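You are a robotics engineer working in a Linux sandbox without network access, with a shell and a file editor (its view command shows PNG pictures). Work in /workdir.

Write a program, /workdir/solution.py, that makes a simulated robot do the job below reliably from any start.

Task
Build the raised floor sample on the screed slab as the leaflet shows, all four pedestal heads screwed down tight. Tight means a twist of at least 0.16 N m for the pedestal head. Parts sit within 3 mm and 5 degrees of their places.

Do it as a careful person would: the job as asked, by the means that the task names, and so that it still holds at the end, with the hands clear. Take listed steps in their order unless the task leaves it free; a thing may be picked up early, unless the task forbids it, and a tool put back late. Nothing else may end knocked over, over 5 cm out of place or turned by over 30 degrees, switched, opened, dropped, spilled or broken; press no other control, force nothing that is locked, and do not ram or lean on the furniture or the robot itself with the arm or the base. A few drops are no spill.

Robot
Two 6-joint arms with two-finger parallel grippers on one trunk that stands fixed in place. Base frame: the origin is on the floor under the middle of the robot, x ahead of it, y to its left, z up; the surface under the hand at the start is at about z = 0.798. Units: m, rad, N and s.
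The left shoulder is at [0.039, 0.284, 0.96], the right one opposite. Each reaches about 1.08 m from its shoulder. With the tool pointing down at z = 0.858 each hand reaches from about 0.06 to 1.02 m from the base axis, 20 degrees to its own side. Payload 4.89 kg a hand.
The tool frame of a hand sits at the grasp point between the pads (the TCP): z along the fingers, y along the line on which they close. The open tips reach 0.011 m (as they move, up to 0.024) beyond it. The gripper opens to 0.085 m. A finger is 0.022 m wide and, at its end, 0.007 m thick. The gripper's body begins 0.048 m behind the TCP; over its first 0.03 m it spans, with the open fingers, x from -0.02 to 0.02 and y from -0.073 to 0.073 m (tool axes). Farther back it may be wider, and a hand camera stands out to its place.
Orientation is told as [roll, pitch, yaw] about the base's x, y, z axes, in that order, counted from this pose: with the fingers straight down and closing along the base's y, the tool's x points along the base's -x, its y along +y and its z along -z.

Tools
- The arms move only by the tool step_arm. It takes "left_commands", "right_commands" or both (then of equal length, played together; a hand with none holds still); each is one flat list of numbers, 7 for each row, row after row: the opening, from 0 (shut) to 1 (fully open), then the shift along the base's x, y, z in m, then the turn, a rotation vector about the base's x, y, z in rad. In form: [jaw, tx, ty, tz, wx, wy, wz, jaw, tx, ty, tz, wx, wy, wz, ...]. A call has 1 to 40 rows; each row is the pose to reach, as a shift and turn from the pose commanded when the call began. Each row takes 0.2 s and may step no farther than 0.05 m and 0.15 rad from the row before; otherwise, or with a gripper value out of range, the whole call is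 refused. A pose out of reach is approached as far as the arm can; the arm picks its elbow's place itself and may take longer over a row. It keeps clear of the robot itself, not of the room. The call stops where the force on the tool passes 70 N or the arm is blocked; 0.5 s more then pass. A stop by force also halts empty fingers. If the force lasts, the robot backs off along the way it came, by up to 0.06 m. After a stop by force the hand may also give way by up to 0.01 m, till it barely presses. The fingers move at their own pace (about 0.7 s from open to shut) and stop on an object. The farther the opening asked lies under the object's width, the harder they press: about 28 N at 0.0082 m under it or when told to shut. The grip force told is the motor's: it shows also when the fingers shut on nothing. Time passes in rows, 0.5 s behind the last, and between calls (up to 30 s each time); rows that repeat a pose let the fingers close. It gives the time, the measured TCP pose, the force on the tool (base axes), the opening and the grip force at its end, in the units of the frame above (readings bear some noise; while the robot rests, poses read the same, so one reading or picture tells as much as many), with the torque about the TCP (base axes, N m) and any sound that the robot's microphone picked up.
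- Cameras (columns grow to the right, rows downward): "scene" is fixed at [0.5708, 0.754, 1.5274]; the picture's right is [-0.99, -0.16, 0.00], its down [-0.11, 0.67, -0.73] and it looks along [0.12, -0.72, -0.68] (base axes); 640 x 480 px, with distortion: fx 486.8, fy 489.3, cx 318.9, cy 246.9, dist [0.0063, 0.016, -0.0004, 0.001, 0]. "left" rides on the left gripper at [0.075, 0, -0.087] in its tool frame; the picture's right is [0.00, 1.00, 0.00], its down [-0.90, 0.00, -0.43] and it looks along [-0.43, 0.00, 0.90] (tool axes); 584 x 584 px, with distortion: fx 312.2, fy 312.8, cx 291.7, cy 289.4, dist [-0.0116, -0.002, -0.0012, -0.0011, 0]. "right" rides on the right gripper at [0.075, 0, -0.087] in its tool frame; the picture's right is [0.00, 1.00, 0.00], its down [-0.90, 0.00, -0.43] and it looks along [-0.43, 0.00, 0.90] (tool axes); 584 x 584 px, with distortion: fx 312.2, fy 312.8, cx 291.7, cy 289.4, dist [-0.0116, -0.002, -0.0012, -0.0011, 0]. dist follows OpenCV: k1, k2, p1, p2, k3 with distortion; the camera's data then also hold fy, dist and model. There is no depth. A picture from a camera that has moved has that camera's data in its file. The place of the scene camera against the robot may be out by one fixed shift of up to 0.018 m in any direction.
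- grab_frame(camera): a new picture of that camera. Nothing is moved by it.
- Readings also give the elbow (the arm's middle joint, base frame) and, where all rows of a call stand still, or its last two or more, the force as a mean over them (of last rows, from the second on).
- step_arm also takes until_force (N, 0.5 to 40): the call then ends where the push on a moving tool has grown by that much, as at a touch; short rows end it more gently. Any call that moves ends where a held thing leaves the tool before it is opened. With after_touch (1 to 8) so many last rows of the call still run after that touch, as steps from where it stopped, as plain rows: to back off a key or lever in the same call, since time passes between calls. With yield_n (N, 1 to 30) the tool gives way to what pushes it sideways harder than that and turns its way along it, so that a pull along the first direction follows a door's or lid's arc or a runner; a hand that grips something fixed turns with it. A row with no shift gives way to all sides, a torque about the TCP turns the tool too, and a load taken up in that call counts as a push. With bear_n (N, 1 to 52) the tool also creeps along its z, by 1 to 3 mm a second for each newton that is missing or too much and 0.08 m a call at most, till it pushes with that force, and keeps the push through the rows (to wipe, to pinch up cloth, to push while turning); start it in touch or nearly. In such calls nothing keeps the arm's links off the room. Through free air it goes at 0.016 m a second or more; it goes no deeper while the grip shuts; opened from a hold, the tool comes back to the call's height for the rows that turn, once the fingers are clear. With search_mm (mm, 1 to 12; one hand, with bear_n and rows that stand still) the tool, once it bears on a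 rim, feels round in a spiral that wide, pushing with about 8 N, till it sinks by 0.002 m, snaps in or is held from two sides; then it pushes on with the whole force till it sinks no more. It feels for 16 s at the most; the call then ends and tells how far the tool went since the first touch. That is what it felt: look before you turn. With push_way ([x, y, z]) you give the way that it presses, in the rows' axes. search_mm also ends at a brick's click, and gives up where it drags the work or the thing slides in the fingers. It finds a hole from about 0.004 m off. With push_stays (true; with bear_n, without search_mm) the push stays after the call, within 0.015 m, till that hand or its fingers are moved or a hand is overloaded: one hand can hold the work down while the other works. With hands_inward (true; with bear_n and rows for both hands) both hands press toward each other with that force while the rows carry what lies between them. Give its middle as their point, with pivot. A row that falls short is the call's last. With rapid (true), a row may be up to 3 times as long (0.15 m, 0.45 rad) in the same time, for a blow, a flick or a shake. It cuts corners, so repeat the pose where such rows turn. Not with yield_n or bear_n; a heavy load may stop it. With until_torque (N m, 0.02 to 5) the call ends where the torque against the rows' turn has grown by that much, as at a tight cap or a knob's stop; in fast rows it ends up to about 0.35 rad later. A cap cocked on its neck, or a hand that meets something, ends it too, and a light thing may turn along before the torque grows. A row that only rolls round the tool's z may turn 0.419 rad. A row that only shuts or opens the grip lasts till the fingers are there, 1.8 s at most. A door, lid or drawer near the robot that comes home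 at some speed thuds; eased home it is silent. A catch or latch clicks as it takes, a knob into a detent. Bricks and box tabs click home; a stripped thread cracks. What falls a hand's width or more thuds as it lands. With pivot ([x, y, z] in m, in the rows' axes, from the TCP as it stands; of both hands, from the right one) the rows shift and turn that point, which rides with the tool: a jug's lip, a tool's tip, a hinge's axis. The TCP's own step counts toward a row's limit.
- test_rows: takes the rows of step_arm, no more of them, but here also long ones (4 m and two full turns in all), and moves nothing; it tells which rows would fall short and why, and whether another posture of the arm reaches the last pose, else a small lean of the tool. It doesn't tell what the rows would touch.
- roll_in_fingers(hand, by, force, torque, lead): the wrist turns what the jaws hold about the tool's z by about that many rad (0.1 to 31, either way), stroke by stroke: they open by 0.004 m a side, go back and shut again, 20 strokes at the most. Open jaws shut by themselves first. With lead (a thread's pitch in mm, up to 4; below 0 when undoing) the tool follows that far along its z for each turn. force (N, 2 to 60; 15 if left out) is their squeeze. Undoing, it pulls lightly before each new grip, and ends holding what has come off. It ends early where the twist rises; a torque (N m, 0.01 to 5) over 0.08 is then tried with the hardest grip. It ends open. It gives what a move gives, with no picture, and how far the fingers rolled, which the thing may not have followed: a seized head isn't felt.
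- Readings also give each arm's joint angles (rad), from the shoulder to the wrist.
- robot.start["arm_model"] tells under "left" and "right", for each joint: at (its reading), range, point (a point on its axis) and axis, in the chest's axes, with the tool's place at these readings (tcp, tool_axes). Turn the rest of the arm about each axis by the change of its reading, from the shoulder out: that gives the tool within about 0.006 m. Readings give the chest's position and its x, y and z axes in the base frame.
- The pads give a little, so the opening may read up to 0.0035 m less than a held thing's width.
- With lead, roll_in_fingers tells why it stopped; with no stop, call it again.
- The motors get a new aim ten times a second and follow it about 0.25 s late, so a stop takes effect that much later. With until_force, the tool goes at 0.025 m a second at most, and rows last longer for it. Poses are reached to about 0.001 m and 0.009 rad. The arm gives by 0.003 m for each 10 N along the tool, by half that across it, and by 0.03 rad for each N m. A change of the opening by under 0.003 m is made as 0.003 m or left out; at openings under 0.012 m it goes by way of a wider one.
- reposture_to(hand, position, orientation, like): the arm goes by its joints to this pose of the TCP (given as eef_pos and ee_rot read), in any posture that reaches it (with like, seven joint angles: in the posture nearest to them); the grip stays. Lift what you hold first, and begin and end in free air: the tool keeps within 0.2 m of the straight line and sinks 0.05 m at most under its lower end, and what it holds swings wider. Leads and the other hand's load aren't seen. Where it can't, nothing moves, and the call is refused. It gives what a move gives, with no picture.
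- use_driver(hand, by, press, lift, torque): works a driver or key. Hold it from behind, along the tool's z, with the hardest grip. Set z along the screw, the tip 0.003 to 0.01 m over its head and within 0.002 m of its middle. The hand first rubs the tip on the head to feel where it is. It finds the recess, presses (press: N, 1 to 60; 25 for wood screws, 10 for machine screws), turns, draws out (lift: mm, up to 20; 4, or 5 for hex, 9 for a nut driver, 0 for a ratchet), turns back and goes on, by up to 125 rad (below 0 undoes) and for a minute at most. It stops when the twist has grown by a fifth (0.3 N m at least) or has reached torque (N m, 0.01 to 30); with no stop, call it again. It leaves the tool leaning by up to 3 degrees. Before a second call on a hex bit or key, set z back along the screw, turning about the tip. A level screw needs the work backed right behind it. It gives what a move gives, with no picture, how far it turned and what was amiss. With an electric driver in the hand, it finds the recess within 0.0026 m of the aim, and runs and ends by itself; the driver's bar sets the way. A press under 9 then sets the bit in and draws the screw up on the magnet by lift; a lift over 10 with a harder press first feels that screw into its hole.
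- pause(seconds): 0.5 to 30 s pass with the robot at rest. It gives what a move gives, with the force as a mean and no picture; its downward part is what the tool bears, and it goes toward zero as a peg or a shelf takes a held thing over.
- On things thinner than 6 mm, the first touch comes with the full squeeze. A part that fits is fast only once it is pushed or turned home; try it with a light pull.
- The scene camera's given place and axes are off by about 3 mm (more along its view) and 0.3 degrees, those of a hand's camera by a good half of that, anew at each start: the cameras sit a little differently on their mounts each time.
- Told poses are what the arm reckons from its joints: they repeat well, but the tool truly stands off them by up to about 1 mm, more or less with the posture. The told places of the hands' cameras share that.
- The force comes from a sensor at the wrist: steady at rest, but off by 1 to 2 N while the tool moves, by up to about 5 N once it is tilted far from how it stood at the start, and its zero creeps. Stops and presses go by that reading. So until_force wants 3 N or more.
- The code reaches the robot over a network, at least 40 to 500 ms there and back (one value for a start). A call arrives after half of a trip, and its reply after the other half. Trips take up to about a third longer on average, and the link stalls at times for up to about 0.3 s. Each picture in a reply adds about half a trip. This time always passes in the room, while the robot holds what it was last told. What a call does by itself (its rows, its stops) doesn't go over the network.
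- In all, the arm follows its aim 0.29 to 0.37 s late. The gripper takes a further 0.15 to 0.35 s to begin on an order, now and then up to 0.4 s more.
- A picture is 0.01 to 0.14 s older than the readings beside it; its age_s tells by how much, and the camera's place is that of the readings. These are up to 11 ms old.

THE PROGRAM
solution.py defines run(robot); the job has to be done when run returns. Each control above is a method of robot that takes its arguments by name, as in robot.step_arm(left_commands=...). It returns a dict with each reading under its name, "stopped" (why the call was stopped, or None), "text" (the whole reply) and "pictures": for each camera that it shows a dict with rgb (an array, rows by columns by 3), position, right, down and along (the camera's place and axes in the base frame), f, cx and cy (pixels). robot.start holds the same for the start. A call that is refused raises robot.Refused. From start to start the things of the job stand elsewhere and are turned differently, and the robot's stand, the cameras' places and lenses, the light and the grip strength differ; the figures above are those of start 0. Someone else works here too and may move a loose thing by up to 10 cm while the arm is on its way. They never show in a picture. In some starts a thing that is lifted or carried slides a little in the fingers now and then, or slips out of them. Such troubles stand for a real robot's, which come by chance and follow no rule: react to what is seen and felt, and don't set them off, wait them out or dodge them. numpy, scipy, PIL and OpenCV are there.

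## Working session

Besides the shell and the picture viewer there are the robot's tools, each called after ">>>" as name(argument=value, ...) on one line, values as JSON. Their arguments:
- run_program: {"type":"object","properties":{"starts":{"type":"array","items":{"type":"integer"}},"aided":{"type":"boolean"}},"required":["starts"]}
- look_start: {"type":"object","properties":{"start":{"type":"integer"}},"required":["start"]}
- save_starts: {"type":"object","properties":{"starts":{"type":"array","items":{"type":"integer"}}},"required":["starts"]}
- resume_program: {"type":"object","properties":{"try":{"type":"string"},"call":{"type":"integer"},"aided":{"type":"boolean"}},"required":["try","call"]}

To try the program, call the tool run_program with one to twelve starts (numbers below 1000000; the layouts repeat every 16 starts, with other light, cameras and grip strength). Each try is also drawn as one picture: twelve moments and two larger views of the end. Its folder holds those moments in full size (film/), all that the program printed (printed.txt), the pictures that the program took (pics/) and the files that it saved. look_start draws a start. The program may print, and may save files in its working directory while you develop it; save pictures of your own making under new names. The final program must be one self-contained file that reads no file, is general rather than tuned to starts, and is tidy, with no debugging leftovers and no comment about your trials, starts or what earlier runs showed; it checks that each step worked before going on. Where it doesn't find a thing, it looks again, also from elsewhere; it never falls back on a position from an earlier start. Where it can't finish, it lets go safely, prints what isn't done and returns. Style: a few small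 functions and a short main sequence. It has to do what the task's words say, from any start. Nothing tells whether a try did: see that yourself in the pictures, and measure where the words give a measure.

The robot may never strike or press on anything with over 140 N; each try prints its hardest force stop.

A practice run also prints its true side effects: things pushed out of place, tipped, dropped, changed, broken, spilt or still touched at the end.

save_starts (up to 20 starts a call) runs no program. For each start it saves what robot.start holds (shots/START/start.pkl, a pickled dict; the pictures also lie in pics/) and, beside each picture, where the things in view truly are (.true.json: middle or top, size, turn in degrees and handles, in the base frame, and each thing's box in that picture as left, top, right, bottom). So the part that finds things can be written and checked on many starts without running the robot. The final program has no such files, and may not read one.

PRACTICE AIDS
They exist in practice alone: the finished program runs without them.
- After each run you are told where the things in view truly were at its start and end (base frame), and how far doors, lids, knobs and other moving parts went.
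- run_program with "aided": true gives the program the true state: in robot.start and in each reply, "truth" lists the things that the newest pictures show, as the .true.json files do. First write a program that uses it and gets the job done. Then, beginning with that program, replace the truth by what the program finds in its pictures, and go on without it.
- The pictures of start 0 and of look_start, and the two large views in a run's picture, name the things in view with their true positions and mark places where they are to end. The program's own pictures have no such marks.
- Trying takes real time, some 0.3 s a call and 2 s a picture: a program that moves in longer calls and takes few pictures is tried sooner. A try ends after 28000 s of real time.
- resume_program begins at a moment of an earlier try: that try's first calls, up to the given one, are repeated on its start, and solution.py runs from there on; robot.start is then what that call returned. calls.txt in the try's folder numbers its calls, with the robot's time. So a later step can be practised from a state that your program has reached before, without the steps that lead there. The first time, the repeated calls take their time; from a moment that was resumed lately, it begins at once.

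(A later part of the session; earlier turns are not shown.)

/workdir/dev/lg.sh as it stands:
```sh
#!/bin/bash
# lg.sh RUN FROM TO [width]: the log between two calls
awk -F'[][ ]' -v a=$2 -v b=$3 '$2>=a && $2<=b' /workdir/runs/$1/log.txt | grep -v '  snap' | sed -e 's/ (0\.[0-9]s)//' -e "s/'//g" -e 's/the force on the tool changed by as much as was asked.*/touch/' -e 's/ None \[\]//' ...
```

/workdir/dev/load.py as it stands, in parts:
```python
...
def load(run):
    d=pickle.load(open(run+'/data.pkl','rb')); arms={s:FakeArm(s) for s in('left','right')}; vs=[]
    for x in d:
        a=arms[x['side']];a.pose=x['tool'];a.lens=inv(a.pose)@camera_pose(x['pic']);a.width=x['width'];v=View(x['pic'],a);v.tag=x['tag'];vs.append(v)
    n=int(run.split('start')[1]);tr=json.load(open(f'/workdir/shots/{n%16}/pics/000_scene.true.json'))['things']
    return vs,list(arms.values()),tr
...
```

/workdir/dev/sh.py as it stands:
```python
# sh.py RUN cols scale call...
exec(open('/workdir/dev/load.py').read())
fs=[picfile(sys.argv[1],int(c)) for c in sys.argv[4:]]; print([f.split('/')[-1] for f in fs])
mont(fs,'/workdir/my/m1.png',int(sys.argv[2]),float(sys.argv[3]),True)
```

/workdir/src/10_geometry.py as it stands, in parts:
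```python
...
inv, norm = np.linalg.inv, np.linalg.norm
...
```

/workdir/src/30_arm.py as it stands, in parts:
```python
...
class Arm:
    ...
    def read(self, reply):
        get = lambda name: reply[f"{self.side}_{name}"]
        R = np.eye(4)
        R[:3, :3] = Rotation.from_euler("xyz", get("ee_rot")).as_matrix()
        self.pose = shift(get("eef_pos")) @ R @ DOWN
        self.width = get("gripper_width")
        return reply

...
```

```bash
cd /workdir; dev/lg.sh 010_start37 160 200 170 | grep -v "measure_work\|^.*t[0-9]*\] *left\|^.*t[0-9]*\] *right" | head -14; python - <<'E'
import json
for k in (5,8,12):
    for t in json.load(open(f'/workdir/shots/{k}/pics/000_scene.true.json'))['things']:
        if 'head' in t['name'] or 'slab' in t['name']: print(k,t['name'],t['centre'],t.get('tilt'))
E
python dev/sh.py 010_start44 3 0.9 112 114 116 118 120 122
```

```text
[160 t717] tighten done (31.0s)
[161 t717] find_seated 0.63 err [-1.5, -0.6, -0.6] tilt 0/0
[161 t717] inspect height -0.2
[161 t717] install ======== head {head: 1, pad: 4, batten: 2, board: 5} empty next seat head 0.00 (38.7s)
[161 t717] choose pad right cost 4.7 at [717.3, -244.3, 812.3] tilt 0 lean 0 slant 0.00 open 0.054 hold [0.0, 0.0, 24.4]  (1.2s)
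[163 t726] look {head: 1, pad: 4, batten: 2, board: 5} lost 0 sharp [pad 0.94, pad 0.93] (1.9s)
[163 t726] choose pad right cost 4.1 at [717.8, -243.6, 812.3] tilt 0 lean 0 slant 0.00 open 0.054 hold [0.0, 0.0, 24.4]  err [-1.2, 0.4, -0.7] tilt 0/0 (1.2s)
[166 t742] grasp w 0.0351 off [-0.9, 0.3, 0.5]
[168 t744] find_held 0.95 in tool [0.3, 0.2, 19.2] axis [ 0.01  0.   -1.  ] w 0.0351 err [-0.5, 1.5, -1.3] tilt 0/1
[170 t749] find_held 0.98 in tool [0.5, 0.2, 19.0] axis [ 0.    0.01 -1.  ] w 0.0351 err [-1.3, 0.9, -0.9] tilt 0/1
[173 t757] set_aside done
[173 t757] choose batten left cost 5.3 at [600.4, -162.0, 825.6] tilt 0 lean 0 slant 0.00 open 0.042 hold [0.0, 0.0, 28.0]  (2.2s)
[176 t772] look {head: 1, pad: 4, batten: 2, board: 5} lost 0 sharp [batten 0.75] (3.1s)
[176 t772] choose batten left cost 4.4 at [601.5, -162.1, 825.3] tilt 0 lean 0 slant 0.00 open 0.042 hold [0.0, 0.0, 28.0]  err [-0.5, -0.1, -0.7] tilt 0/0 (2.0s)
5 pedestal head [0.452, 0.02, 0.829] 90
5 pedestal head [0.826, -0.238, 0.829] 90
5 pedestal head [0.764, -0.125, 0.829] 90
5 pedestal head [0.747, -0.343, 0.82] 90
5 screed slab [0.602, 0.05, 0.832] 0
8 pedestal head [0.759, 0.059, 0.829] 90
8 pedestal head [0.577, -0.126, 0.834] 0
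8 pedestal head [0.803, -0.327, 0.82] 90
8 pedestal head [0.75, 0.151, 0.829] 90
8 screed slab [0.602, 0.15, 0.832] 0
12 pedestal head [0.515, -0.18, 0.829] 90
12 pedestal head [0.815, 0.064, 0.829] 90
12 pedestal head [0.702, -0.176, 0.834] 0
12 pedestal head [0.844, -0.142, 0.829] 90
12 screed slab [0.652, 0.1, 0.832] 0
['137_right.png', '139_right.png', '141_right.png', '143_right.png', '146_right.png', '148_right.png']
```

View /workdir/my/m1.png

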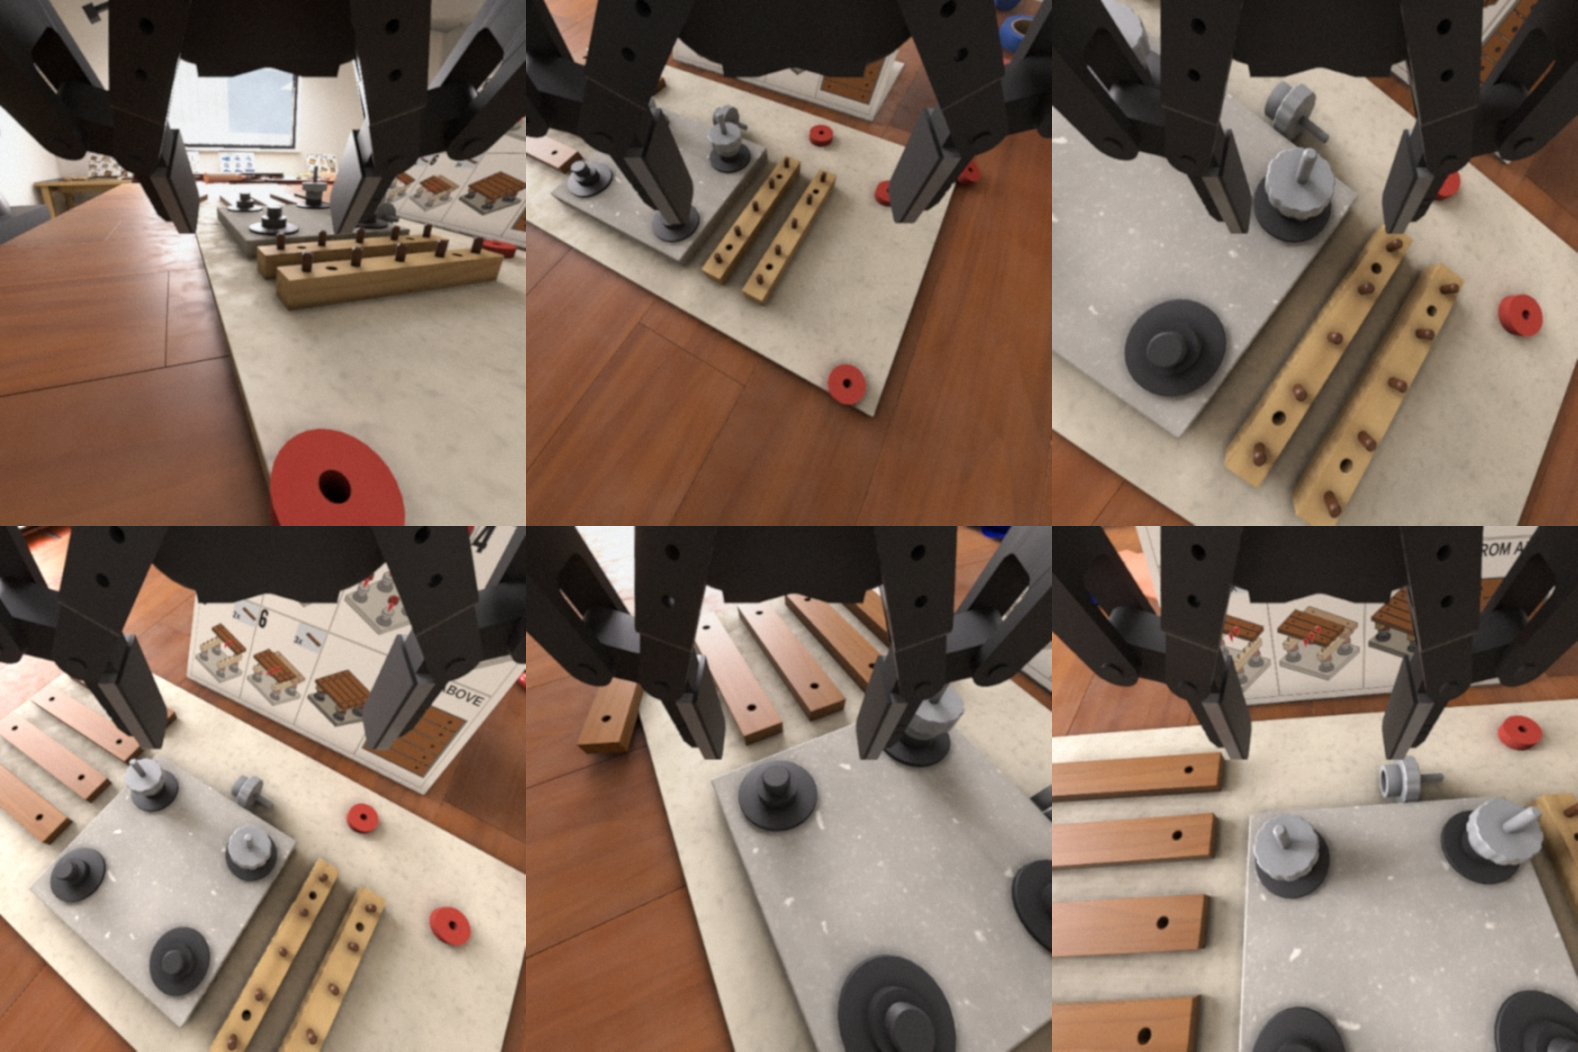

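```bash
cd /workdir; python - <<'E'
import pickle
f=open('runs/010_start44/truths.pkl','rb')
last=None
while True:
    try: n,t=pickle.load(f)
    except EOFError: break
    h=[(x['centre'],x['tilt']) for x in t or [] if 'head' in x['name']]
    if n>44: print(n,h)
E
dev/lg.sh 010_start44 48 100 150 | grep  "choose\|look\|set_aside\|grasp"; python dev/sh.py 010_start44 4 0.66 $(grep "  snap" runs/010_start44/log.txt | awk -F'[][ ]' '$2>122{print $2}' | head -12)
```

```text
46 [([0.515, -0.18, 0.829], 90), ([0.815, 0.064, 0.829], 90), ([0.702, -0.176, 0.834], 0), ([0.844, -0.142, 0.829], 90)]
49 [([0.515, -0.18, 0.829], 90), ([0.815, 0.064, 0.829], 90), ([0.702, -0.176, 0.834], 0), ([0.844, -0.142, 0.829], 90)]
51 [([0.515, -0.18, 0.829], 90), ([0.815, 0.064, 0.829], 90), ([0.702, -0.176, 0.834], 0), ([0.844, -0.142, 0.829], 90)]
56 [([0.108, -0.068, 0.157], 123), ([0.78, 0.064, 0.829], 90), ([0.701, -0.176, 0.894], 0), ([0.841, -0.143, 0.829], 90)]
58 [([0.108, -0.068, 0.157], 123), ([0.78, 0.064, 0.829], 90), ([0.716, 0.175, 0.893], 1), ([0.841, -0.143, 0.829], 90)]
60 [([0.108, -0.068, 0.157], 123), ([0.78, 0.064, 0.829], 90), ([0.715, 0.175, 0.881], 0), ([0.841, -0.143, 0.829], 90)]
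63 [([0.108, -0.068, 0.157], 123), ([0.78, 0.064, 0.829], 90), ([0.715, 0.175, 0.881], 0), ([0.841, -0.143, 0.829], 90)]
65 [([0.108, -0.068, 0.157], 123), ([0.78, 0.064, 0.829], 90), ([0.715, 0.175, 0.881], 0), ([0.841, -0.143, 0.829], 90)]
73 [([0.108, -0.069, 0.157], 123), ([0.78, 0.064, 0.829], 90), ([0.715, 0.175, 0.872], 0), ([0.841, -0.143, 0.829], 90)]
75 [([0.108, -0.069, 0.157], 123), ([0.78, 0.064, 0.829], 90), ([0.715, 0.175, 0.872], 0), ([0.841, -0.143, 0.829], 90)]
80 [([0.108, -0.069, 0.157], 123), ([0.78, 0.064, 0.829], 90), ([0.715, 0.175, 0.872], 0), ([0.841, -0.143, 0.889], 90)]
82 [([0.108, -0.069, 0.157], 123), ([0.78, 0.064, 0.829], 90), ([0.715, 0.175, 0.872], 0), ([0.422, 0.001, 0.886], 11)]
88 [([0.108, -0.069, 0.157], 123), ([0.78, 0.064, 0.829], 90), ([0.715, 0.175, 0.872], 0), ([0.422, -0.001, 0.825], 0)]
93 [([0.108, -0.069, 0.157], 123), ([0.78, 0.064, 0.829], 90), ([0.715, 0.175, 0.872], 0), ([0.421, -0.001, 0.879], 0)]
95 [([0.108, -0.069, 0.157], 123), ([0.78, 0.064, 0.829], 90), ([0.715, 0.175, 0.872], 0), ([0.714, 0.024, 0.893], 1)]
97 [([0.108, -0.069, 0.157], 123), ([0.78, 0.064, 0.829], 90), ([0.715, 0.175, 0.872], 0), ([0.715, 0.025, 0.881], 0)]
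100 [([0.108, -0.069, 0.157], 123), ([0.78, 0.064, 0.829], 90), ([0.715, 0.175, 0.872], 0), ([0.715, 0.025, 0.881], 0)]
102 [([0.108, -0.069, 0.157], 123), ([0.78, 0.064, 0.829], 90), ([0.715, 0.175, 0.872], 0), ([0.715, 0.025, 0.881], 0)]
110 [([0.108, -0.069, 0.157], 123), ([0.78, 0.064, 0.829], 90), ([0.715, 0.175, 0.872], 0), ([0.715, 0.025, 0.872], 0)]
112 [([0.108, -0.069, 0.157], 123), ([0.78, 0.064, 0.829], 90), ([0.715, 0.175, 0.872], 0), ([0.715, 0.025, 0.872], 0)]
114 [([0.108, -0.069, 0.157], 123), ([0.78, 0.064, 0.829], 90), ([0.715, 0.175, 0.872], 0), ([0.715, 0.025, 0.872], 0)]
116 [([0.108, -0.07, 0.157], 125), ([0.78, 0.064, 0.829], 90), ([0.715, 0.175, 0.872], 0), ([0.715, 0.025, 0.872], 0)]
118 [([0.11, -0.071, 0.156], 128), ([0.78, 0.064, 0.829], 90), ([0.715, 0.175, 0.872], 0), ([0.715, 0.025, 0.872], 0)]
120 [([0.112, -0.072, 0.155], 133), ([0.78, 0.064, 0.829], 90), ([0.715, 0.175, 0.872], 0), ([0.715, 0.025, 0.872], 0)]
122 [([0.114, -0.073, 0.154], 137), ([0.78, 0.064, 0.829], 90), ([0.715, 0.175, 0.872], 0), ([0.715, 0.025, 0.872], 0)]
125 [([0.114, -0.074, 0.153], 138), ([0.78, 0.064, 0.829], 90), ([0.715, 0.175, 0.872], 0), ([0.715, 0.025, 0.872], 0)]
127 [([0.115, -0.074, 0.153], 138), ([0.78, 0.064, 0.829], 90), ([0.715, 0.175, 0.872], 0), ([0.715, 0.025, 0.872], 0)]
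129 [([0.115, -0.074, 0.153], 138), ([0.78, 0.064, 0.829], 90), ([0.715, 0.175, 0.872], 0), ([0.715, 0.025, 0.872], 0)]
131 [([0.115, -0.074, 0.153], 139), ([0.78, 0.064, 0.829], 90), ([0.715, 0.175, 0.872], 0), ([0.715, 0.025, 0.872], 0)]
133 [([0.115, -0.074, 0.153], 139), ([0.78, 0.064, 0.829], 90), ([0.715, 0.175, 0.872], 0), ([0.715, 0.025, 0.872], 0)]
135 [([0.115, -0.074, 0.153], 139), ([0.78, 0.064, 0.829], 90), ([0.715, 0.175, 0.872], 0), ([0.715, 0.025, 0.872], 0)]
137 [([0.115, -0.074, 0.153], 139), ([0.78, 0.064, 0.829], 90), ([0.715, 0.175, 0.872], 0), ([0.715, 0.025, 0.872], 0)]
139 [([0.115, -0.074, 0.153], 139), ([0.78, 0.064, 0.829], 90), ([0.715, 0.175, 0.872], 0), ([0.715, 0.025, 0.872], 0)]
142 [([0.115, -0.074, 0.153], 139), ([0.78, 0.064, 0.829], 90), ([0.715, 0.175, 0.872], 0), ([0.715, 0.025, 0.872], 0)]
144 [([0.115, -0.074, 0.153], 139), ([0.78, 0.064, 0.829], 90), ([0.715, 0.175, 0.872], 0), ([0.715, 0.025, 0.872], 0)]
146 [([0.115, -0.074, 0.153], 139), ([0.78, 0.064, 0.829], 90), ([0.715, 0.175, 0.872], 0), ([0.715, 0.025, 0.872], 0)]
148 [([0.115, -0.074, 0.153], 139), ([0.78, 0.064, 0.829], 90), ([0.715, 0.175, 0.872], 0), ([0.715, 0.025, 0.872], 0)]
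150 [([0.115, -0.074, 0.153], 139), ([0.78, 0.064, 0.829], 90), ([0.715, 0.175, 0.872], 0), ([0.715, 0.025, 0.872], 0)]
152 [([0.115, -0.074, 0.153], 139), ([0.78, 0.064, 0.829], 90), ([0.715, 0.175, 0.872], 0), ([0.715, 0.025, 0.872], 0)]
[49 t146] choose head left cost 0.9 at [700.7, -174.4, 833.5] tilt 0 lean 0 slant 0.01 open 0.060 hold [0.0, 0.0, 31.6]  (1.3s)
[51 t179] look {head: 4, pad: 4, batten: 2, board: 5} lost 0 sharp [head 0.57, head 0.55, pad 0.87, batten 0.68] (2.2s)
[51 t179] choose head left cost 0.3 at [701.2, -174.9, 833.5] tilt 1 lean 1 slant -0.00 open 0.060 hold [0.0, 0.0, 31.6]  err [-0.8, 1.1, -0.5] tilt 1
[54 t203] grasp w 0.0436 off [0.2, -0.3, 0.8]
[68 t230] grasp w 0.0436 off [0.6, 0.5, 1.3]
[73 t330] choose head left cost 5.1 at [844.4, -141.6, 828.2] tilt 89 lean 37 slant 0.00 open 0.060 hold [9.6, 0.0, 26.9]  err [3.4, 1.4, -0.8] tilt 8
[75 t335] look {head: 3, pad: 4, batten: 2, board: 5} lost 0 sharp [head 0.39, pad 0.80]
[75 t335] choose head left cost 5.1 at [841.9, -141.3, 828.1] tilt 91 lean 46 slant -0.00 open 0.060 hold [8.5, 0.0, 28.0]  err [0.9, 1.7, -0.9] tilt 
[78 t346] grasp w 0.0452 off [-0.2, 0.0, 0.3]
[85 t364] set_aside done
[85 t364] choose head right cost 1.0 at [420.9, 0.7, 825.3] tilt 0 lean 0 slant -0.00 open 0.060 hold [0.0, 0.0, 31.6]  (1.0s)
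[88 t375] look {head: 3, pad: 4, batten: 2, board: 5} lost 0 sharp [head 0.63]
[88 t375] choose head right cost 0.1 at [420.9, -0.4, 824.5] tilt 0 lean 0 slant 0.00 open 0.060 hold [0.0, 0.0, 31.6]  err [-1.1, 0.6, -0.5] tilt 0/0
[91 t391] grasp w 0.0428 off [0.1, -0.5, -0.5]
['151_left.png', '153_left.png', '156_left.png', '158_left.png', '160_left.png', '162_left.png', '164_left.png', '166_left.png', '169_right.png', '171_right.png', '173_right.png', '176_right.png']
```

View /workdir/my/m1.png

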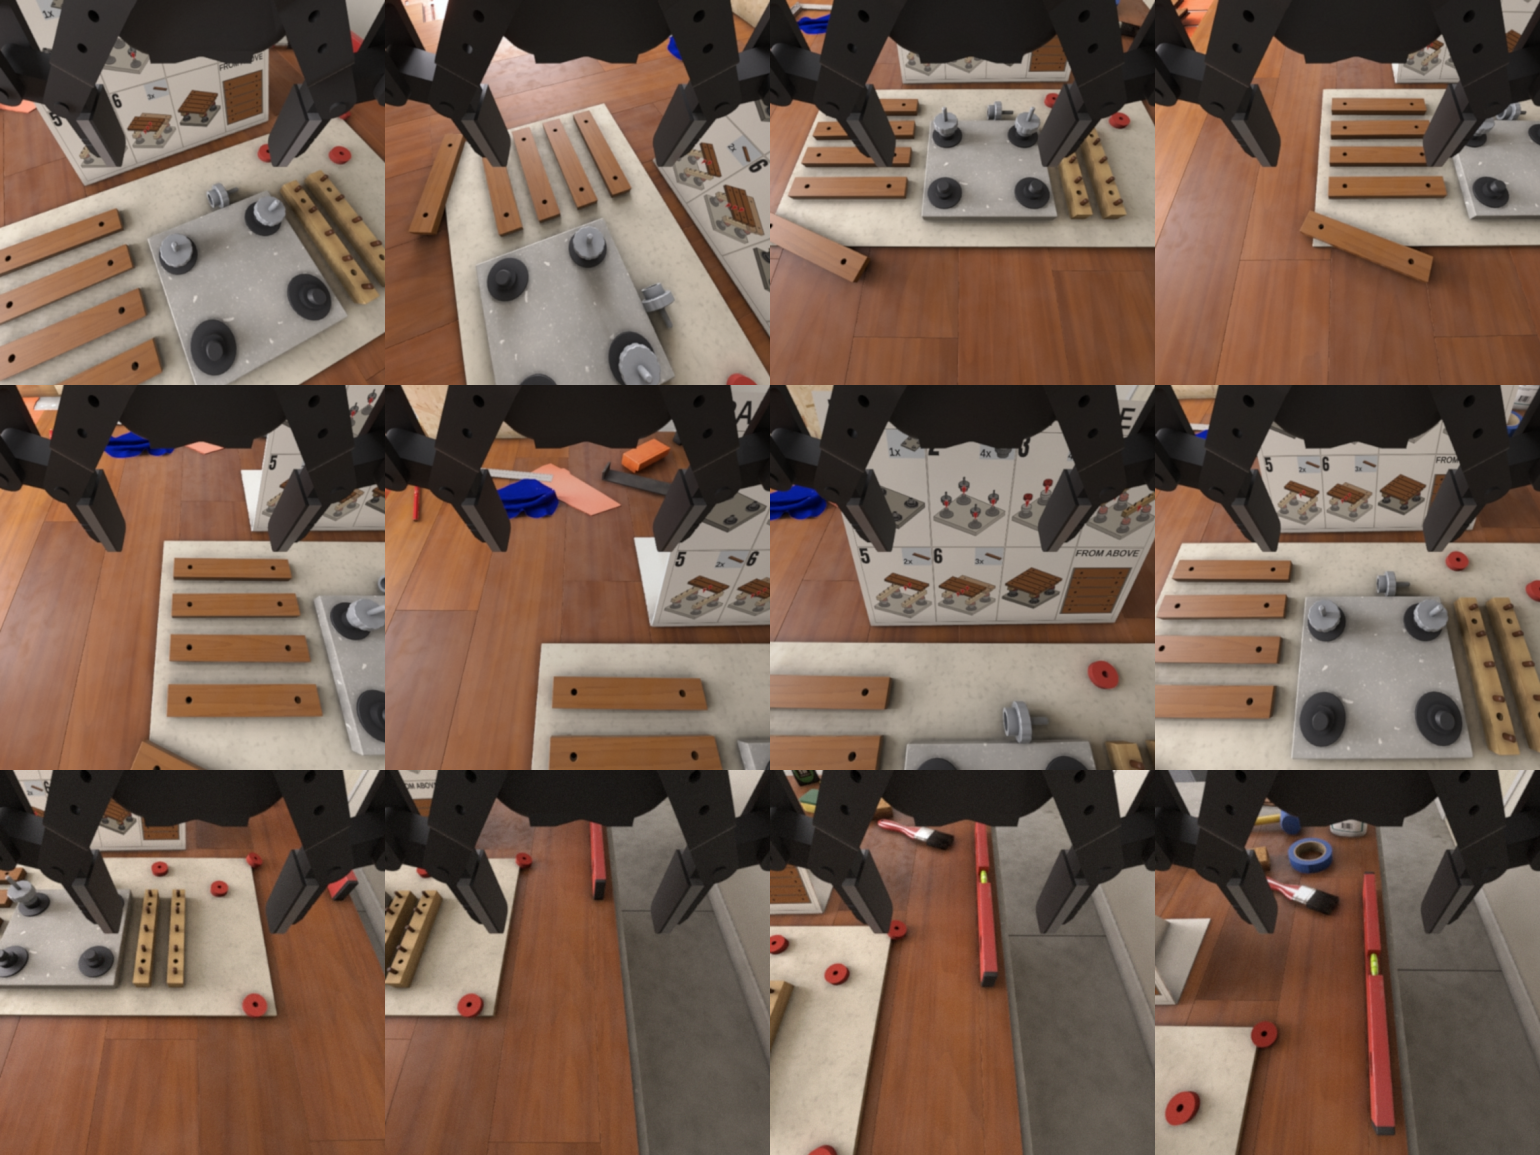

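```bash
cd /workdir; python - <<'E'
import pickle
f=open('runs/010_start44/truths.pkl','rb');D={}
while True:
    try: n,t=pickle.load(f)
    except EOFError: break
    D[n]=t
for a,b in zip(D[51],D[56]): print(a['name'],a['centre'],b['centre'],a.get('turn'),b.get('turn'),a.get('tilt'),b.get('tilt'))
print([ (n,[x['centre'] for x in D[n] if 'head' in x['name']][:2]) for n in list(D)[:2]])
E
awk -F'[][ ]' '$2>=49 && $2<=57' runs/010_start44/log.txt | cut -c1-260; python dev/sh.py 010_start44 2 1.0 51 56
```

```text
rubber pad [0.517, -0.243, 0.813] [0.517, -0.243, 0.813] None None 0 0
rubber pad [0.835, -0.065, 0.813] [0.835, -0.065, 0.813] None None 0 0
rubber pad [0.871, -0.289, 0.81] [0.871, -0.289, 0.81] None None 20 20
rubber pad [0.774, -0.199, 0.813] [0.774, -0.199, 0.813] None None 0 0
pegged batten [0.652, -0.056, 0.826] [0.652, -0.056, 0.826] None None 0 0
pegged batten [0.652, -0.112, 0.826] [0.652, -0.112, 0.826] None None 0 0
drilled floorboard [0.503, 0.396, 0.814] [0.503, 0.396, 0.814] None None 0 0
drilled floorboard [0.606, 0.352, 0.814] [0.606, 0.352, 0.814] None None 0 0
drilled floorboard [0.675, 0.352, 0.814] [0.675, 0.352, 0.814] None None 0 0
drilled floorboard [0.744, 0.352, 0.814] [0.744, 0.352, 0.814] None None 0 0
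drilled floorboard [0.813, 0.352, 0.814] [0.813, 0.352, 0.814] None None 0 0
pedestal head [0.515, -0.18, 0.829] [0.108, -0.068, 0.157] None None 90 123
pedestal head [0.815, 0.064, 0.829] [0.78, 0.064, 0.829] None None 90 90
pedestal head [0.702, -0.176, 0.834] [0.701, -0.176, 0.894] None None 0 0
pedestal head [0.844, -0.142, 0.829] [0.841, -0.143, 0.829] None None 90 90
screed slab [0.652, 0.1, 0.832] [0.652, 0.1, 0.832] None None 0 0
[(3, [[0.515, -0.18, 0.829], [0.815, 0.064, 0.829]]), (5, [[0.515, -0.18, 0.829], [0.815, 0.064, 0.829]])]
[49 t146]   snap left [643.6, 140.4, 1079.4]
[49 t146] survey slab [650.9, 100.5, 807.0] {'batten': 2, 'board': 5, 'pad': 4, 'head': 4} (58.2s)
[49 t146] choose head left cost 0.9 at [700.7, -174.4, 833.5] tilt 0 lean 0 slant 0.01 open 0.060 hold [0.0, 0.0, 31.6]  (1.3s)
[51 t179]   snap left [737.3, -108.6, 985.0]
[51 t179] look {'head': 4, 'pad': 4, 'batten': 2, 'board': 5} lost 0 sharp ['head 0.57', 'head 0.55', 'pad 0.87', 'batten 0.68'] (2.2s)
[51 t179] choose head left cost 0.3 at [701.2, -174.9, 833.5] tilt 1 lean 1 slant -0.00 open 0.060 hold [0.0, 0.0, 31.6]  err [-0.8, 1.1, -0.5] tilt 1/0 (1.3s)
[53 t200]    step_arm left {'until_force': 5} [701.5, -175.2, 839.1] F [-0.6, -0.1, 0.8] w 0.0604 None []
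[54 t203] grasp w 0.0436 off [0.2, -0.3, 0.8] (0.0s)
[55 t205]    step_arm left {} [701.8, -175.3, 898.6] F [-0.3, 0.2, -0.3] w 0.0436 None ['heard: thud, thud, thud']
[56 t205]   snap left [729.9, -104.7, 984.5]
[56 t205] find_held 0.65 in tool [-0.6, -0.1, 6.6] axis [-0.01 -0.01 -1.  ] w 0.0436 err [-1.1, 0.4, -1.6] tilt 0/0 (0.0s)
['065_left.png', '071_left.png']
```

View /workdir/my/m1.png

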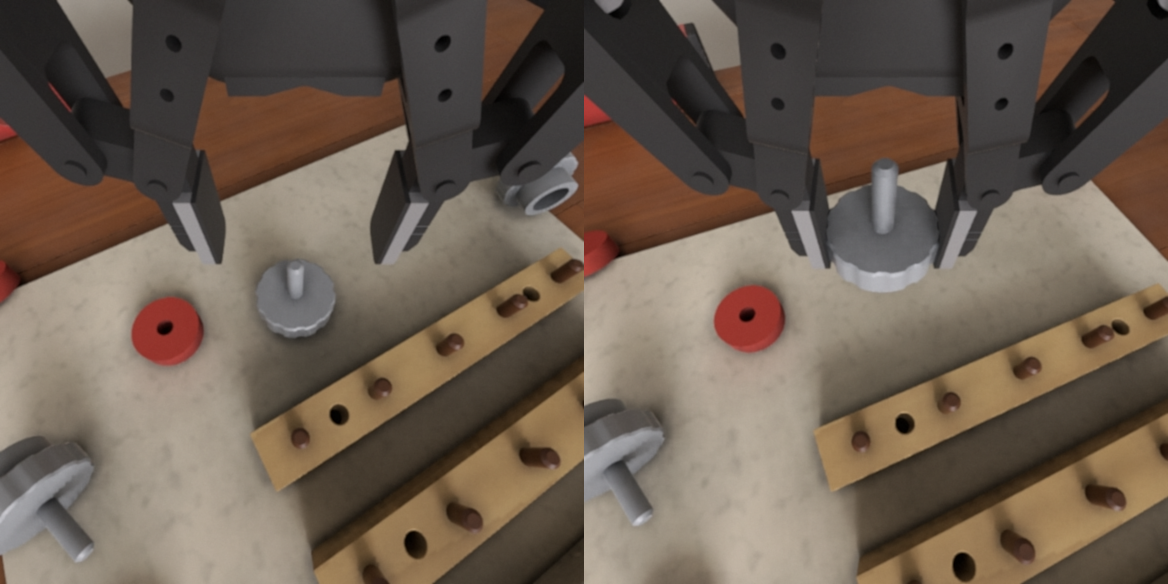

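```bash
cd /workdir; cat > dev/moves.py <<'E'
# things that moved while no hand was near them
import pickle,glob,sys,re,numpy as np
for run in sorted(glob.glob(f'/workdir/runs/{sys.argv[1]}*')):
    try: f=open(run+'/truths.pkl','rb')
    except OSError: continue
    D=[]
    while True:
        try: D.append(pickle.load(f))
        except Exception: break
    L=open(run+'/log.txt').read().split('\n')
    num=lambda l:int(l[1:].split()[0]) if l.startswith('[') and l[1].isdigit() else -1
    cam={num(l):np.array(eval(l[l.rindex('['):]))/1000 for l in L if '  snap' in l}
    grasps=[num(l) for l in L if '] grasp' in l]
    D=[d for d in D if d[1]]
    for (n,A),(m,B) in zip(D,D[1:]):
        if len(A)!=len(B): continue
        for a,b in zip(A,B):
            p,q=np.array(a['centre']),np.array(b['centre'])
            if np.linalg.norm(p-q)>.0025 and p[2]<.84 and q[2]<.84 and p[2]>.5:
                print(run[-11:],n,m,a['name'][-6:],p,'->',np.round((q-p)*1000).astype(int),'tilt',a['tilt'],b['tilt'],'cam',np.round(np.linalg.norm((cam[n]-p)[:2]),2),np.round(np.linalg.norm((cam[m]-p)[:2]),2),'first grasp',grasps[:1])
E
python dev/moves.py 0 | cut -c1-150 | head -70; grep -l thud runs/*/log.txt
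```

```text
010_start35 24 26  level [ 0.98  -0.415  0.824] -> [-328  565    8] tilt 0 0 cam 0.32 0.44 first grasp [54]
010_start35 51 56 l head [ 0.858 -0.18   0.829] -> [-34 -47   0] tilt 90 90 cam 0.23 0.24 first grasp [54]
010_start35 51 56 l head [ 0.841 -0.091  0.829] -> [ 0 -3  0] tilt 90 90 cam 0.19 0.2 first grasp [54]
010_start35 56 58 d slab [0.652 0.15  0.832] -> [ 40   0 -30] tilt 0 0 cam 0.23 0.13 first grasp [54]
010_start35 60 63  board [0.692 0.15  0.802] -> [-40   0  30] tilt 0 0 cam 0.13 0.13 first grasp [54]
010_start35 94 96 d slab [0.652 0.15  0.832] -> [ 40   0 -30] tilt 0 0 cam 0.38 0.04 first grasp [54]
010_start35 98 101  board [0.692 0.15  0.802] -> [-40   0  30] tilt 0 0 cam 0.05 0.05 first grasp [54]
010_start35 111 114 d slab [0.652 0.15  0.832] -> [ 328 -565   -8] tilt 0 0 cam 0.03 0.5 first grasp [54]
010_start35 121 123  level [ 0.98  -0.415  0.824] -> [-328  565    8] tilt 0 0 cam 0.15 0.77 first grasp [54]
010_start35 123 129 l head [ 0.841 -0.094  0.829] -> [-189  244    3] tilt 90 0 cam 0.47 0.52 first grasp [54]
010_start35 123 129 d slab [0.652 0.15  0.832] -> [ 40   0 -30] tilt 0 0 cam 0.25 0.32 first grasp [54]
010_start35 138 141 d slab [0.652 0.15  0.832] -> [ 189 -244   -3] tilt 0 90 cam 0.16 0.16 first grasp [54]
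010_start35 138 141  board [0.692 0.15  0.802] -> [-40   0  30] tilt 0 0 cam 0.19 0.19 first grasp [54]
010_start35 143 151 l head [ 0.841 -0.094  0.829] -> [-189  244    3] tilt 90 0 cam 0.46 0.45 first grasp [54]
010_start35 143 151 d slab [0.652 0.15  0.832] -> [ 40   0 -30] tilt 0 0 cam 0.16 0.15 first grasp [54]
010_start35 151 153 d slab [0.652 0.15  0.832] -> [ 189 -244   -3] tilt 0 90 cam 0.15 0.25 first grasp [54]
010_start35 158 160  board [0.692 0.15  0.802] -> [-40   0  30] tilt 0 0 cam 0.23 0.36 first grasp [54]
010_start35 172 178 d slab [0.652 0.15  0.832] -> [ 40   0 -30] tilt 0 0 cam 0.38 0.42 first grasp [54]
010_start35 183 185  board [0.692 0.15  0.802] -> [-40   0  30] tilt 0 0 cam 0.45 0.19 first grasp [54]
010_start35 210 212 d slab [0.652 0.15  0.832] -> [ 40   0 -30] tilt 0 0 cam 0.1 0.09 first grasp [54]
010_start35 212 215  board [0.692 0.15  0.802] -> [-40   0  30] tilt 0 0 cam 0.11 0.11 first grasp [54]
010_start35 215 217 d slab [0.652 0.15  0.832] -> [ 40   0 -30] tilt 0 0 cam 0.09 0.13 first grasp [54]
010_start35 222 224  board [0.692 0.15  0.802] -> [-40   0  30] tilt 0 0 cam 0.09 0.07 first grasp [54]
010_start35 224 226 d slab [0.652 0.15  0.832] -> [ 40   0 -30] tilt 0 0 cam 0.06 0.06 first grasp [54]
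010_start35 226 229  board [0.692 0.15  0.802] -> [-40   0  30] tilt 0 0 cam 0.07 0.07 first grasp [54]
010_start35 294 296 d slab [0.652 0.15  0.832] -> [ 40   0 -30] tilt 0 0 cam 0.21 0.11 first grasp [54]
010_start35 298 301  board [0.692 0.15  0.802] -> [-40   0  30] tilt 0 0 cam 0.08 0.08 first grasp [54]
010_start35 331 333 d slab [0.652 0.15  0.832] -> [ 40   0 -30] tilt 0 0 cam 0.07 0.2 first grasp [54]
010_start35 338 340  board [0.692 0.15  0.802] -> [-40   0  30] tilt 0 0 cam 0.19 0.11 first grasp [54]
010_start35 346 348 d slab [0.652 0.15  0.832] -> [ 40   0 -30] tilt 0 0 cam 0.08 0.24 first grasp [54]
010_start35 353 355  board [0.692 0.15  0.802] -> [-40   0  30] tilt 0 0 cam 0.22 0.14 first grasp [54]
010_start37 24 26 er pad [ 0.719 -0.244  0.813] -> [-217 -105   -9] tilt 0 0 cam 0.12 0.14 first grasp [56]
010_start37 24 26 er pad [0.774 0.    0.813] -> [ -55 -244    0] tilt 0 0 cam 0.15 0.2 first grasp [56]
010_start37 24 26 batten [ 0.602 -0.106  0.826] -> [  58 -217  -13] tilt 0 0 cam 0.2 0.05 first grasp [56]
010_start37 24 26 batten [ 0.602 -0.162  0.826] -> [172 162 -13] tilt 0 0 cam 0.19 0.03 first grasp [56]
010_start37 24 26 rboard [0.487 0.302 0.814] -> [ 115 -408   12] tilt 0 0 cam 0.55 0.47 first grasp [56]
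010_start37 24 26 rboard [0.557 0.385 0.814] -> [  45 -547   12] tilt 0 0 cam 0.59 0.53 first grasp [56]
010_start37 24 26 rboard [0.629 0.353 0.814] -> [-142  -51    0] tilt 0 0 cam 0.53 0.49 first grasp [56]
010_start37 24 26 rboard [0.694 0.302 0.814] -> [-137   83    0] tilt 0 0 cam 0.46 0.45 first grasp [56]
010_start37 24 26 rboard [0.796 0.364 0.814] -> [-167  -11    0] tilt 0 0 cam 0.51 0.53 first grasp [56]
010_start37 24 26 l head [0.452 0.02  0.829] -> [242 282 -15] tilt 90 0 cam 0.38 0.24 first grasp [56]
010_start37 24 26 l head [ 0.826 -0.238  0.829] -> [-30 602 -15] tilt 90 0 cam 0.09 0.22 first grasp [56]
010_start37 24 26 l head [ 0.764 -0.125  0.829] -> [-312  145    0] tilt 90 90 cam 0.04 0.13 first grasp [56]
010_start37 24 26 l head [ 0.747 -0.343  0.82 ] -> [ 79 105   9] tilt 90 90 cam 0.2 0.23 first grasp [56]
010_start37 24 26  board [0.642 0.05  0.802] -> [ 105 -393   18] tilt 0 90 cam 0.25 0.19 first grasp [56]
010_start37 24 26  brush [ 1.14  -0.34   0.806] -> [-538  390   26] tilt 0 0 cam 0.39 0.55 first grasp [56]
010_start37 26 28 er pad [ 0.502 -0.349  0.804] -> [217 105   9] tilt 0 0 cam 0.24 0.29 first grasp [56]
010_start37 26 28 er pad [ 0.719 -0.244  0.813] -> [ 55 244   0] tilt 0 0 cam 0.14 0.31 first grasp [56]
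010_start37 26 28 er pad [ 0.66  -0.323  0.813] -> [-58 217  13] tilt 0 0 cam 0.18 0.32 first grasp [56]
010_start37 26 28 er pad [0.774 0.    0.813] -> [-172 -162   13] tilt 0 0 cam 0.2 0.31 first grasp [56]
010_start37 26 28 batten [ 0.602 -0.106  0.826] -> [-115  408  -12] tilt 0 0 cam 0.05 0.14 first grasp [56]
010_start37 26 28 batten [ 0.602 -0.162  0.826] -> [-45 547 -12] tilt 0 0 cam 0.03 0.17 first grasp [56]
010_start37 26 28 rboard [0.487 0.302 0.814] -> [142  51   0] tilt 0 0 cam 0.47 0.36 first grasp [56]
010_start37 26 28 rboard [0.557 0.385 0.814] -> [137 -83   0] tilt 0 0 cam 0.53 0.45 first grasp [56]
010_start37 26 28 rboard [0.629 0.353 0.814] -> [167  11   0] tilt 0 0 cam 0.49 0.44 first grasp [56]
010_start37 26 28 rboard [0.694 0.302 0.814] -> [-242 -282   15] tilt 0 90 cam 0.45 0.43 first grasp [56]
010_start37 26 28 rboard [0.796 0.364 0.814] -> [  30 -602   15] tilt 0 90 cam 0.53 0.54 first grasp [56]
010_start37 26 28 l head [0.452 0.02  0.829] -> [ 312 -145    0] tilt 90 90 cam 0.24 0.08 first grasp [56]
010_start37 26 28 l head [ 0.826 -0.238  0.829] -> [ -79 -105   -9] tilt 90 90 cam 0.22 0.4 first grasp [56]
010_start37 26 28 l head [ 0.764 -0.125  0.829] -> [-162  175    3] tilt 90 0 cam 0.13 0.3 first grasp [56]
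010_start37 26 28 l head [ 0.747 -0.343  0.82 ] -> [-105  393  -18] tilt 90 0 cam 0.23 0.4 first grasp [56]
010_start37 32 34 er pad [ 0.719 -0.244  0.813] -> [-217 -105   -9] tilt 0 0 cam 0.28 0.31 first grasp [56]
010_start37 32 34 er pad [0.774 0.    0.813] -> [ -55 -244    0] tilt 0 0 cam 0.15 0.15 first grasp [56]
010_start37 32 34 batten [ 0.602 -0.106  0.826] -> [172 106 -13] tilt 0 0 cam 0.13 0.17 first grasp [56]
010_start37 32 34 batten [ 0.602 -0.162  0.826] -> [ 0 56  0] tilt 0 0 cam 0.19 0.22 first grasp [56]
010_start37 32 34 rboard [0.487 0.302 0.814] -> [ 115 -464   12] tilt 0 0 cam 0.31 0.28 first grasp [56]
010_start37 32 34 rboard [0.557 0.385 0.814] -> [-70 -83   0] tilt 0 0 cam 0.37 0.34 first grasp [56]
010_start37 32 34 rboard [0.629 0.353 0.814] -> [-72  32   0] tilt 0 0 cam 0.33 0.29 first grasp [56]
010_start37 32 34 rboard [0.694 0.302 0.814] -> [-65  51   0] tilt 0 0 cam 0.29 0.25 first grasp [56]
010_start37 32 34 rboard [0.796 0.364 0.814] -> [-102  -62    0] tilt 0 0 cam 0.38 0.35 first grasp [56]
runs/010_start44/log.txtTraceback (most recent call last):
  File "/workdir/dev/moves.py", line 20, in <module>
    print(run[-11:],n,m,a['name'][-6:],p,'->',np.round((q-p)*1000).astype(int),'tilt',a['tilt'],b['tilt'],'cam',np.round(np.linalg.norm((cam[n]-p)[:2]),2),np.round(np.linalg.norm((cam[m]-p)[:2]),2),'first grasp',grasps[:1])
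    ~~~~~^^^^^^^^^^^^^^^^^^^^^^^^^^^^^^^^^^^^^^^^^^^^^^^^^^^^^^^^^^^^^^^^^^^^^^^^^^^^^^^^^^^^^^^^^^^^^^^^^^^^^^^^^^^^^^^^^^^^^^^^^^^^^^^^^^^^^^^^^^^^^^^^^^^^^^^^^^^^^^^^^^^^^^^^^^^^^^^^^^^^^^^^^^^^^^^^^^^^^^^^^^^^^^^^^^^^^^
BrokenPipeError: [Errno 32] Broken pipe
```

```bash
cd /workdir; cat > dev/moves.py <<'E'
# parts that turn up on the table where none was before, other than where the program put one
import pickle,glob,sys,re,json,numpy as np
for run in sorted(glob.glob(f'/workdir/runs/{sys.argv[1]}*')):
    try: f=open(run+'/truths.pkl','rb')
    except OSError: continue
    D=[]
    while True:
        try: D.append(pickle.load(f))
        except Exception: break
    L=open(run+'/log.txt').read().split('\n')
    num=lambda l:int(l[1:].split()[0]) if l.startswith('[') and l[1].isdigit() else -1
    grasps=[num(l) for l in L if '] grasp' in l]; aside=[num(l) for l in L if 'set_aside done' in l]
    k=int(run.split('start')[1])%16
    known=[(t['name'],np.array(t['centre'])) for t in json.load(open(f'/workdir/shots/{k}/pics/000_scene.true.json'))['things']]
    out=[]
    for n,A in D:
        for a in A or []:
            p=np.array(a['centre'])
            if p[2]>.84 or not re.search('head|pad|batten|floorboard|slab',a['name']): continue
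            c=[q for nm,q in known if nm==a['name']]
            if not c: known.append((a['name'],p)); continue
            q=min(c,key=lambda q:np.linalg.norm(q-p))
            if np.linalg.norm(q-p)>.0025:
                known.append((a['name'],p))
                if not (any(0<=n-s<12 for s in aside) and a['tilt']<3 and p[0]<.72): out.append(f"{n}:{a['name'][-5:]}{np.round(p*1000).astype(int)}d{np.round((p-q)*1000).astype(int)}t{a['tilt']}")
    if any(d[1] for d in D): print(run[-11:],'g',grasps[:1],' '.join(out[:5]))
E
python dev/moves.py 0 | cut -c1-260
```

```text
010_start35 g [54] 56: head[ 824 -227  829]d[-34 -47   0]t90 56: head[841 -94 829]d[ 0 -3  0]t90 165: head[428  63 820]d[ 8  5 -5]t90
010_start37 g [56] 58: head[ 761 -125  829]d[-3  0  0]t90
010_start38 g [54] 72: head[ 974 -411  825]d[  1 -43  -4]t62 75: head[ 869 -415  823]d[-105   -4   -2]t65 140: head[513  -8 819]d[-6 -8 -6]t90 183: head[ 872 -424  824]d[ 3 -9  1]t58
010_start40 g [54] 56: head[735  76 828]d[-24  17  -1]t90 56: head[749 148 829]d[-1 -3  0]t90 136: head[ 608 -160  829]d[ 31 -34  -5]t90
010_start41 g [] 
010_start42 g [] 
010_start43 g [55] 57: head[ 473 -110  820]d[-123   56    0]t90 57: head[ 918 -301  829]d[-41 -46   0]t90 87:atten[ 834 -109  826]d[33 56  0]t0 136: head[525 -81 820]d[52 29  0]t90 188: head[520 -88 820]d[-5 -7  0]t90
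010_start44 g [54] 56: head[108 -68 157]d[-407  112 -672]t123 56: head[780  64 829]d[-35   0   0]t90 56: head[ 841 -143  829]d[-3 -1  0]t90 118: head[110 -71 156]d[ 2 -3 -1]t128 122: head[114 -73 154]d[ 4 -2 -2]t137
010_start45 g [54] 56: head[ 997 -186  829]d[ 16 -55   0]t90 56: head[ 929 -263  829]d[-3  0  0]t90 178: head[548 -82 820]d[ 8 -2 -5]t90
010_start46 g [54] 73: head[ 742 -293  829]d[-2  2  0]t90 73: head[ 597 -352  829]d[-2  2  0]t90
010_start49 g [] 
010_start63 g [54] 56: head[ 898 -198  829]d[ 35 -46   0]t90 116: head[467   4 820]d[-210  230  -14]t90 167: head[456  -5 819]d[-5 -7 -6]t90 280:atten[ 664 -166  826]d[-38  -4   0]t0
```

```bash
cd /workdir; ls runs; for r in 008_start47 009_start47 010_start63; do echo $r; grep "choose head" runs/$r/log.txt | grep -v "tilt [0-3] " | cut -c1-110 | head -9; done; python - <<'E'
import json
for k in range(16):
    print(k,[(t['centre'][:2],t['tilt']) for t in json.load(open(f'/workdir/shots/{k}/pics/000_scene.true.json'))['things'] if 'head' in t['name']])
E
```

```text
002_start0
003_start15
004_start15
005_start15
006_start11
006_start16
006_start4
006_start7
007_start17
007_start18
007_start19
007_start21
007_start22
007_start24
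007_start25
007_start26
007_start28
007_start29
007_start30
007_start31
008_start32
008_start36
008_start47
009_start32
009_start33
009_start34
009_start36
009_start39
009_start47
010_start35
010_start37
010_start38
010_start40
010_start41
010_start42
010_start43
010_start44
010_start45
010_start46
010_start49
010_start63
008_start47
[98 t386] choose head right cost 4.8 at [861.8, -151.6, 827.9] tilt 90 lean 0 slant -0.00 open 0.060 hold [-12
[100 t388] choose head right cost 4.2 at [900.7, -200.4, 827.7] tilt 90 lean 0 slant -0.00 open 0.060 hold [-1
[111 t411] choose head right cost 1.1 at [469.2, -0.7, 818.7] tilt 90 lean 45 slant 0.00 open 0.060 hold [-8.5
[134 t545] choose head right cost 5.1 at [554.0, -79.7, 822.9] tilt 120 lean 15 slant 0.00 open 0.060 hold [-1
[140 t563] choose head right cost 5.3 at [554.0, -79.7, 822.9] tilt 120 lean 15 slant 0.00 open 0.060 hold [-1
[144 t568] choose head right cost 5.3 at [848.3, -263.3, 824.5] tilt 119 lean 1 slant -0.00 open 0.060 hold [1
[146 t575] choose head right cost 4.6 at [880.7, -364.6, 814.8] tilt 123 lean 11 slant -0.00 open 0.060 hold [
[157 t599] choose head right cost 1.1 at [455.1, -4.3, 818.6] tilt 89 lean 36 slant -0.00 open 0.060 hold [9.6
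[207 t764] choose head right cost 5.4 at [868.6, -260.3, 822.5] tilt 132 lean 23 slant -0.19 open 0.060 hold [
009_start47
[97 t362] choose head right cost 5.0 at [861.8, -151.7, 827.8] tilt 90 lean 0 slant -0.00 open 0.060 hold [-12
[99 t367] choose head right cost 4.2 at [897.9, -196.5, 827.6] tilt 90 lean 0 slant 0.00 open 0.060 hold [-12.
[101 t370] choose head right cost 4.2 at [897.3, -196.7, 827.7] tilt 90 lean 0 slant -0.00 open 0.060 hold [-1
[111 t393] choose head right cost 1.7 at [465.6, 3.2, 818.9] tilt 90 lean 45 slant 0.00 open 0.060 hold [-8.5,
[113 t396] choose head right cost 0.9 at [464.9, 5.3, 818.8] tilt 89 lean 44 slant -0.00 open 0.060 hold [-8.5
[135 t524] choose head right cost 5.1 at [880.8, -365.1, 814.7] tilt 124 lean 11 slant 0.00 open 0.060 hold [1
[137 t529] choose head right cost 4.4 at [880.8, -364.8, 814.9] tilt 122 lean 10 slant 0.00 open 0.060 hold [1
[147 t552] choose head right cost 1.7 at [454.4, -5.3, 818.1] tilt 90 lean 38 slant -0.00 open 0.060 hold [9.6
[149 t555] choose head right cost 1.0 at [455.1, -4.8, 818.6] tilt 89 lean 37 slant 0.00 open 0.060 hold [9.6,
010_start63
[102 t447] choose head right cost 9.0 at [897.5, -198.1, 827.9] tilt 89 lean 1 slant -0.00 open 0.060 hold [-1
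[104 t451] choose head right cost 8.2 at [897.4, -199.0, 827.9] tilt 90 lean 0 slant 0.00 open 0.060 hold [-12
[114 t476] choose head right cost 5.7 at [466.4, 3.1, 818.8] tilt 90 lean 45 slant -0.00 open 0.060 hold [-8.5
[116 t480] choose head right cost 5.0 at [466.8, 3.6, 818.8] tilt 90 lean 45 slant -0.00 open 0.060 hold [-8.5
[152 t639] choose head right cost 9.5 at [880.2, -366.6, 814.9] tilt 124 lean 11 slant 0.00 open 0.060 hold [1
[155 t648] choose head right cost 8.4 at [880.5, -366.1, 815.0] tilt 123 lean 10 slant -0.00 open 0.060 hold [
[165 t703] choose head right cost 5.7 at [455.5, -5.4, 819.3] tilt 90 lean 38 slant -0.00 open 0.060 hold [9.6
[167 t708] choose head right cost 5.0 at [454.7, -4.7, 818.9] tilt 89 lean 37 slant -0.00 open 0.060 hold [9.6
0 [([0.618, -0.259], 90), ([0.752, -0.222], 90), ([0.824, -0.235], 90), ([0.901, -0.307], 90)]
1 [([0.704, -0.235], 90), ([0.94, -0.194], 90), ([0.962, -0.269], 90), ([0.958, 0.051], 90)]
2 [([0.777, -0.401], 90), ([0.619, -0.317], 90), ([0.946, -0.367], 90), ([0.863, -0.357], 90)]
3 [([0.858, -0.18], 90), ([0.42, -0.192], 90), ([0.702, -0.126], 0), ([0.841, -0.091], 90)]
4 [([0.501, -0.196], 90), ([0.807, -0.184], 90), ([0.702, -0.226], 0), ([0.643, -0.317], 90)]
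5 [([0.452, 0.02], 90), ([0.826, -0.238], 90), ([0.764, -0.125], 90), ([0.747, -0.343], 90)]
6 [([0.973, -0.368], 90), ([0.525, -0.14], 124), ([0.49, -0.177], 90), ([0.917, -0.271], 90)]
7 [([0.653, -0.327], 90), ([0.795, -0.416], 90), ([0.938, -0.529], 58), ([0.957, -0.292], 90)]
8 [([0.759, 0.059], 90), ([0.577, -0.126], 0), ([0.803, -0.327], 90), ([0.75, 0.151], 90)]
9 [([0.739, -0.183], 90), ([0.837, -0.175], 90), ([0.901, -0.097], 90), ([0.872, 0.052], 90)]
10 [([0.552, -0.121], 90), ([0.423, -0.211], 124), ([0.915, -0.273], 90), ([0.861, -0.156], 90)]
11 [([0.599, 0.049], 90), ([0.959, -0.255], 90), ([0.596, -0.166], 90), ([0.953, -0.093], 90)]
12 [([0.515, -0.18], 90), ([0.815, 0.064], 90), ([0.702, -0.176], 0), ([0.844, -0.142], 90)]
13 [([0.663, -0.218], 90), ([0.981, -0.131], 90), ([0.948, -0.35], 90), ([0.932, -0.263], 90)]
14 [([0.486, -0.044], 63), ([0.744, -0.295], 90), ([0.599, -0.354], 90), ([0.855, -0.093], 90)]
15 [([0.881, -0.366], 123), ([0.677, -0.226], 0), ([0.752, -0.226], 0), ([0.863, -0.152], 90)]
```

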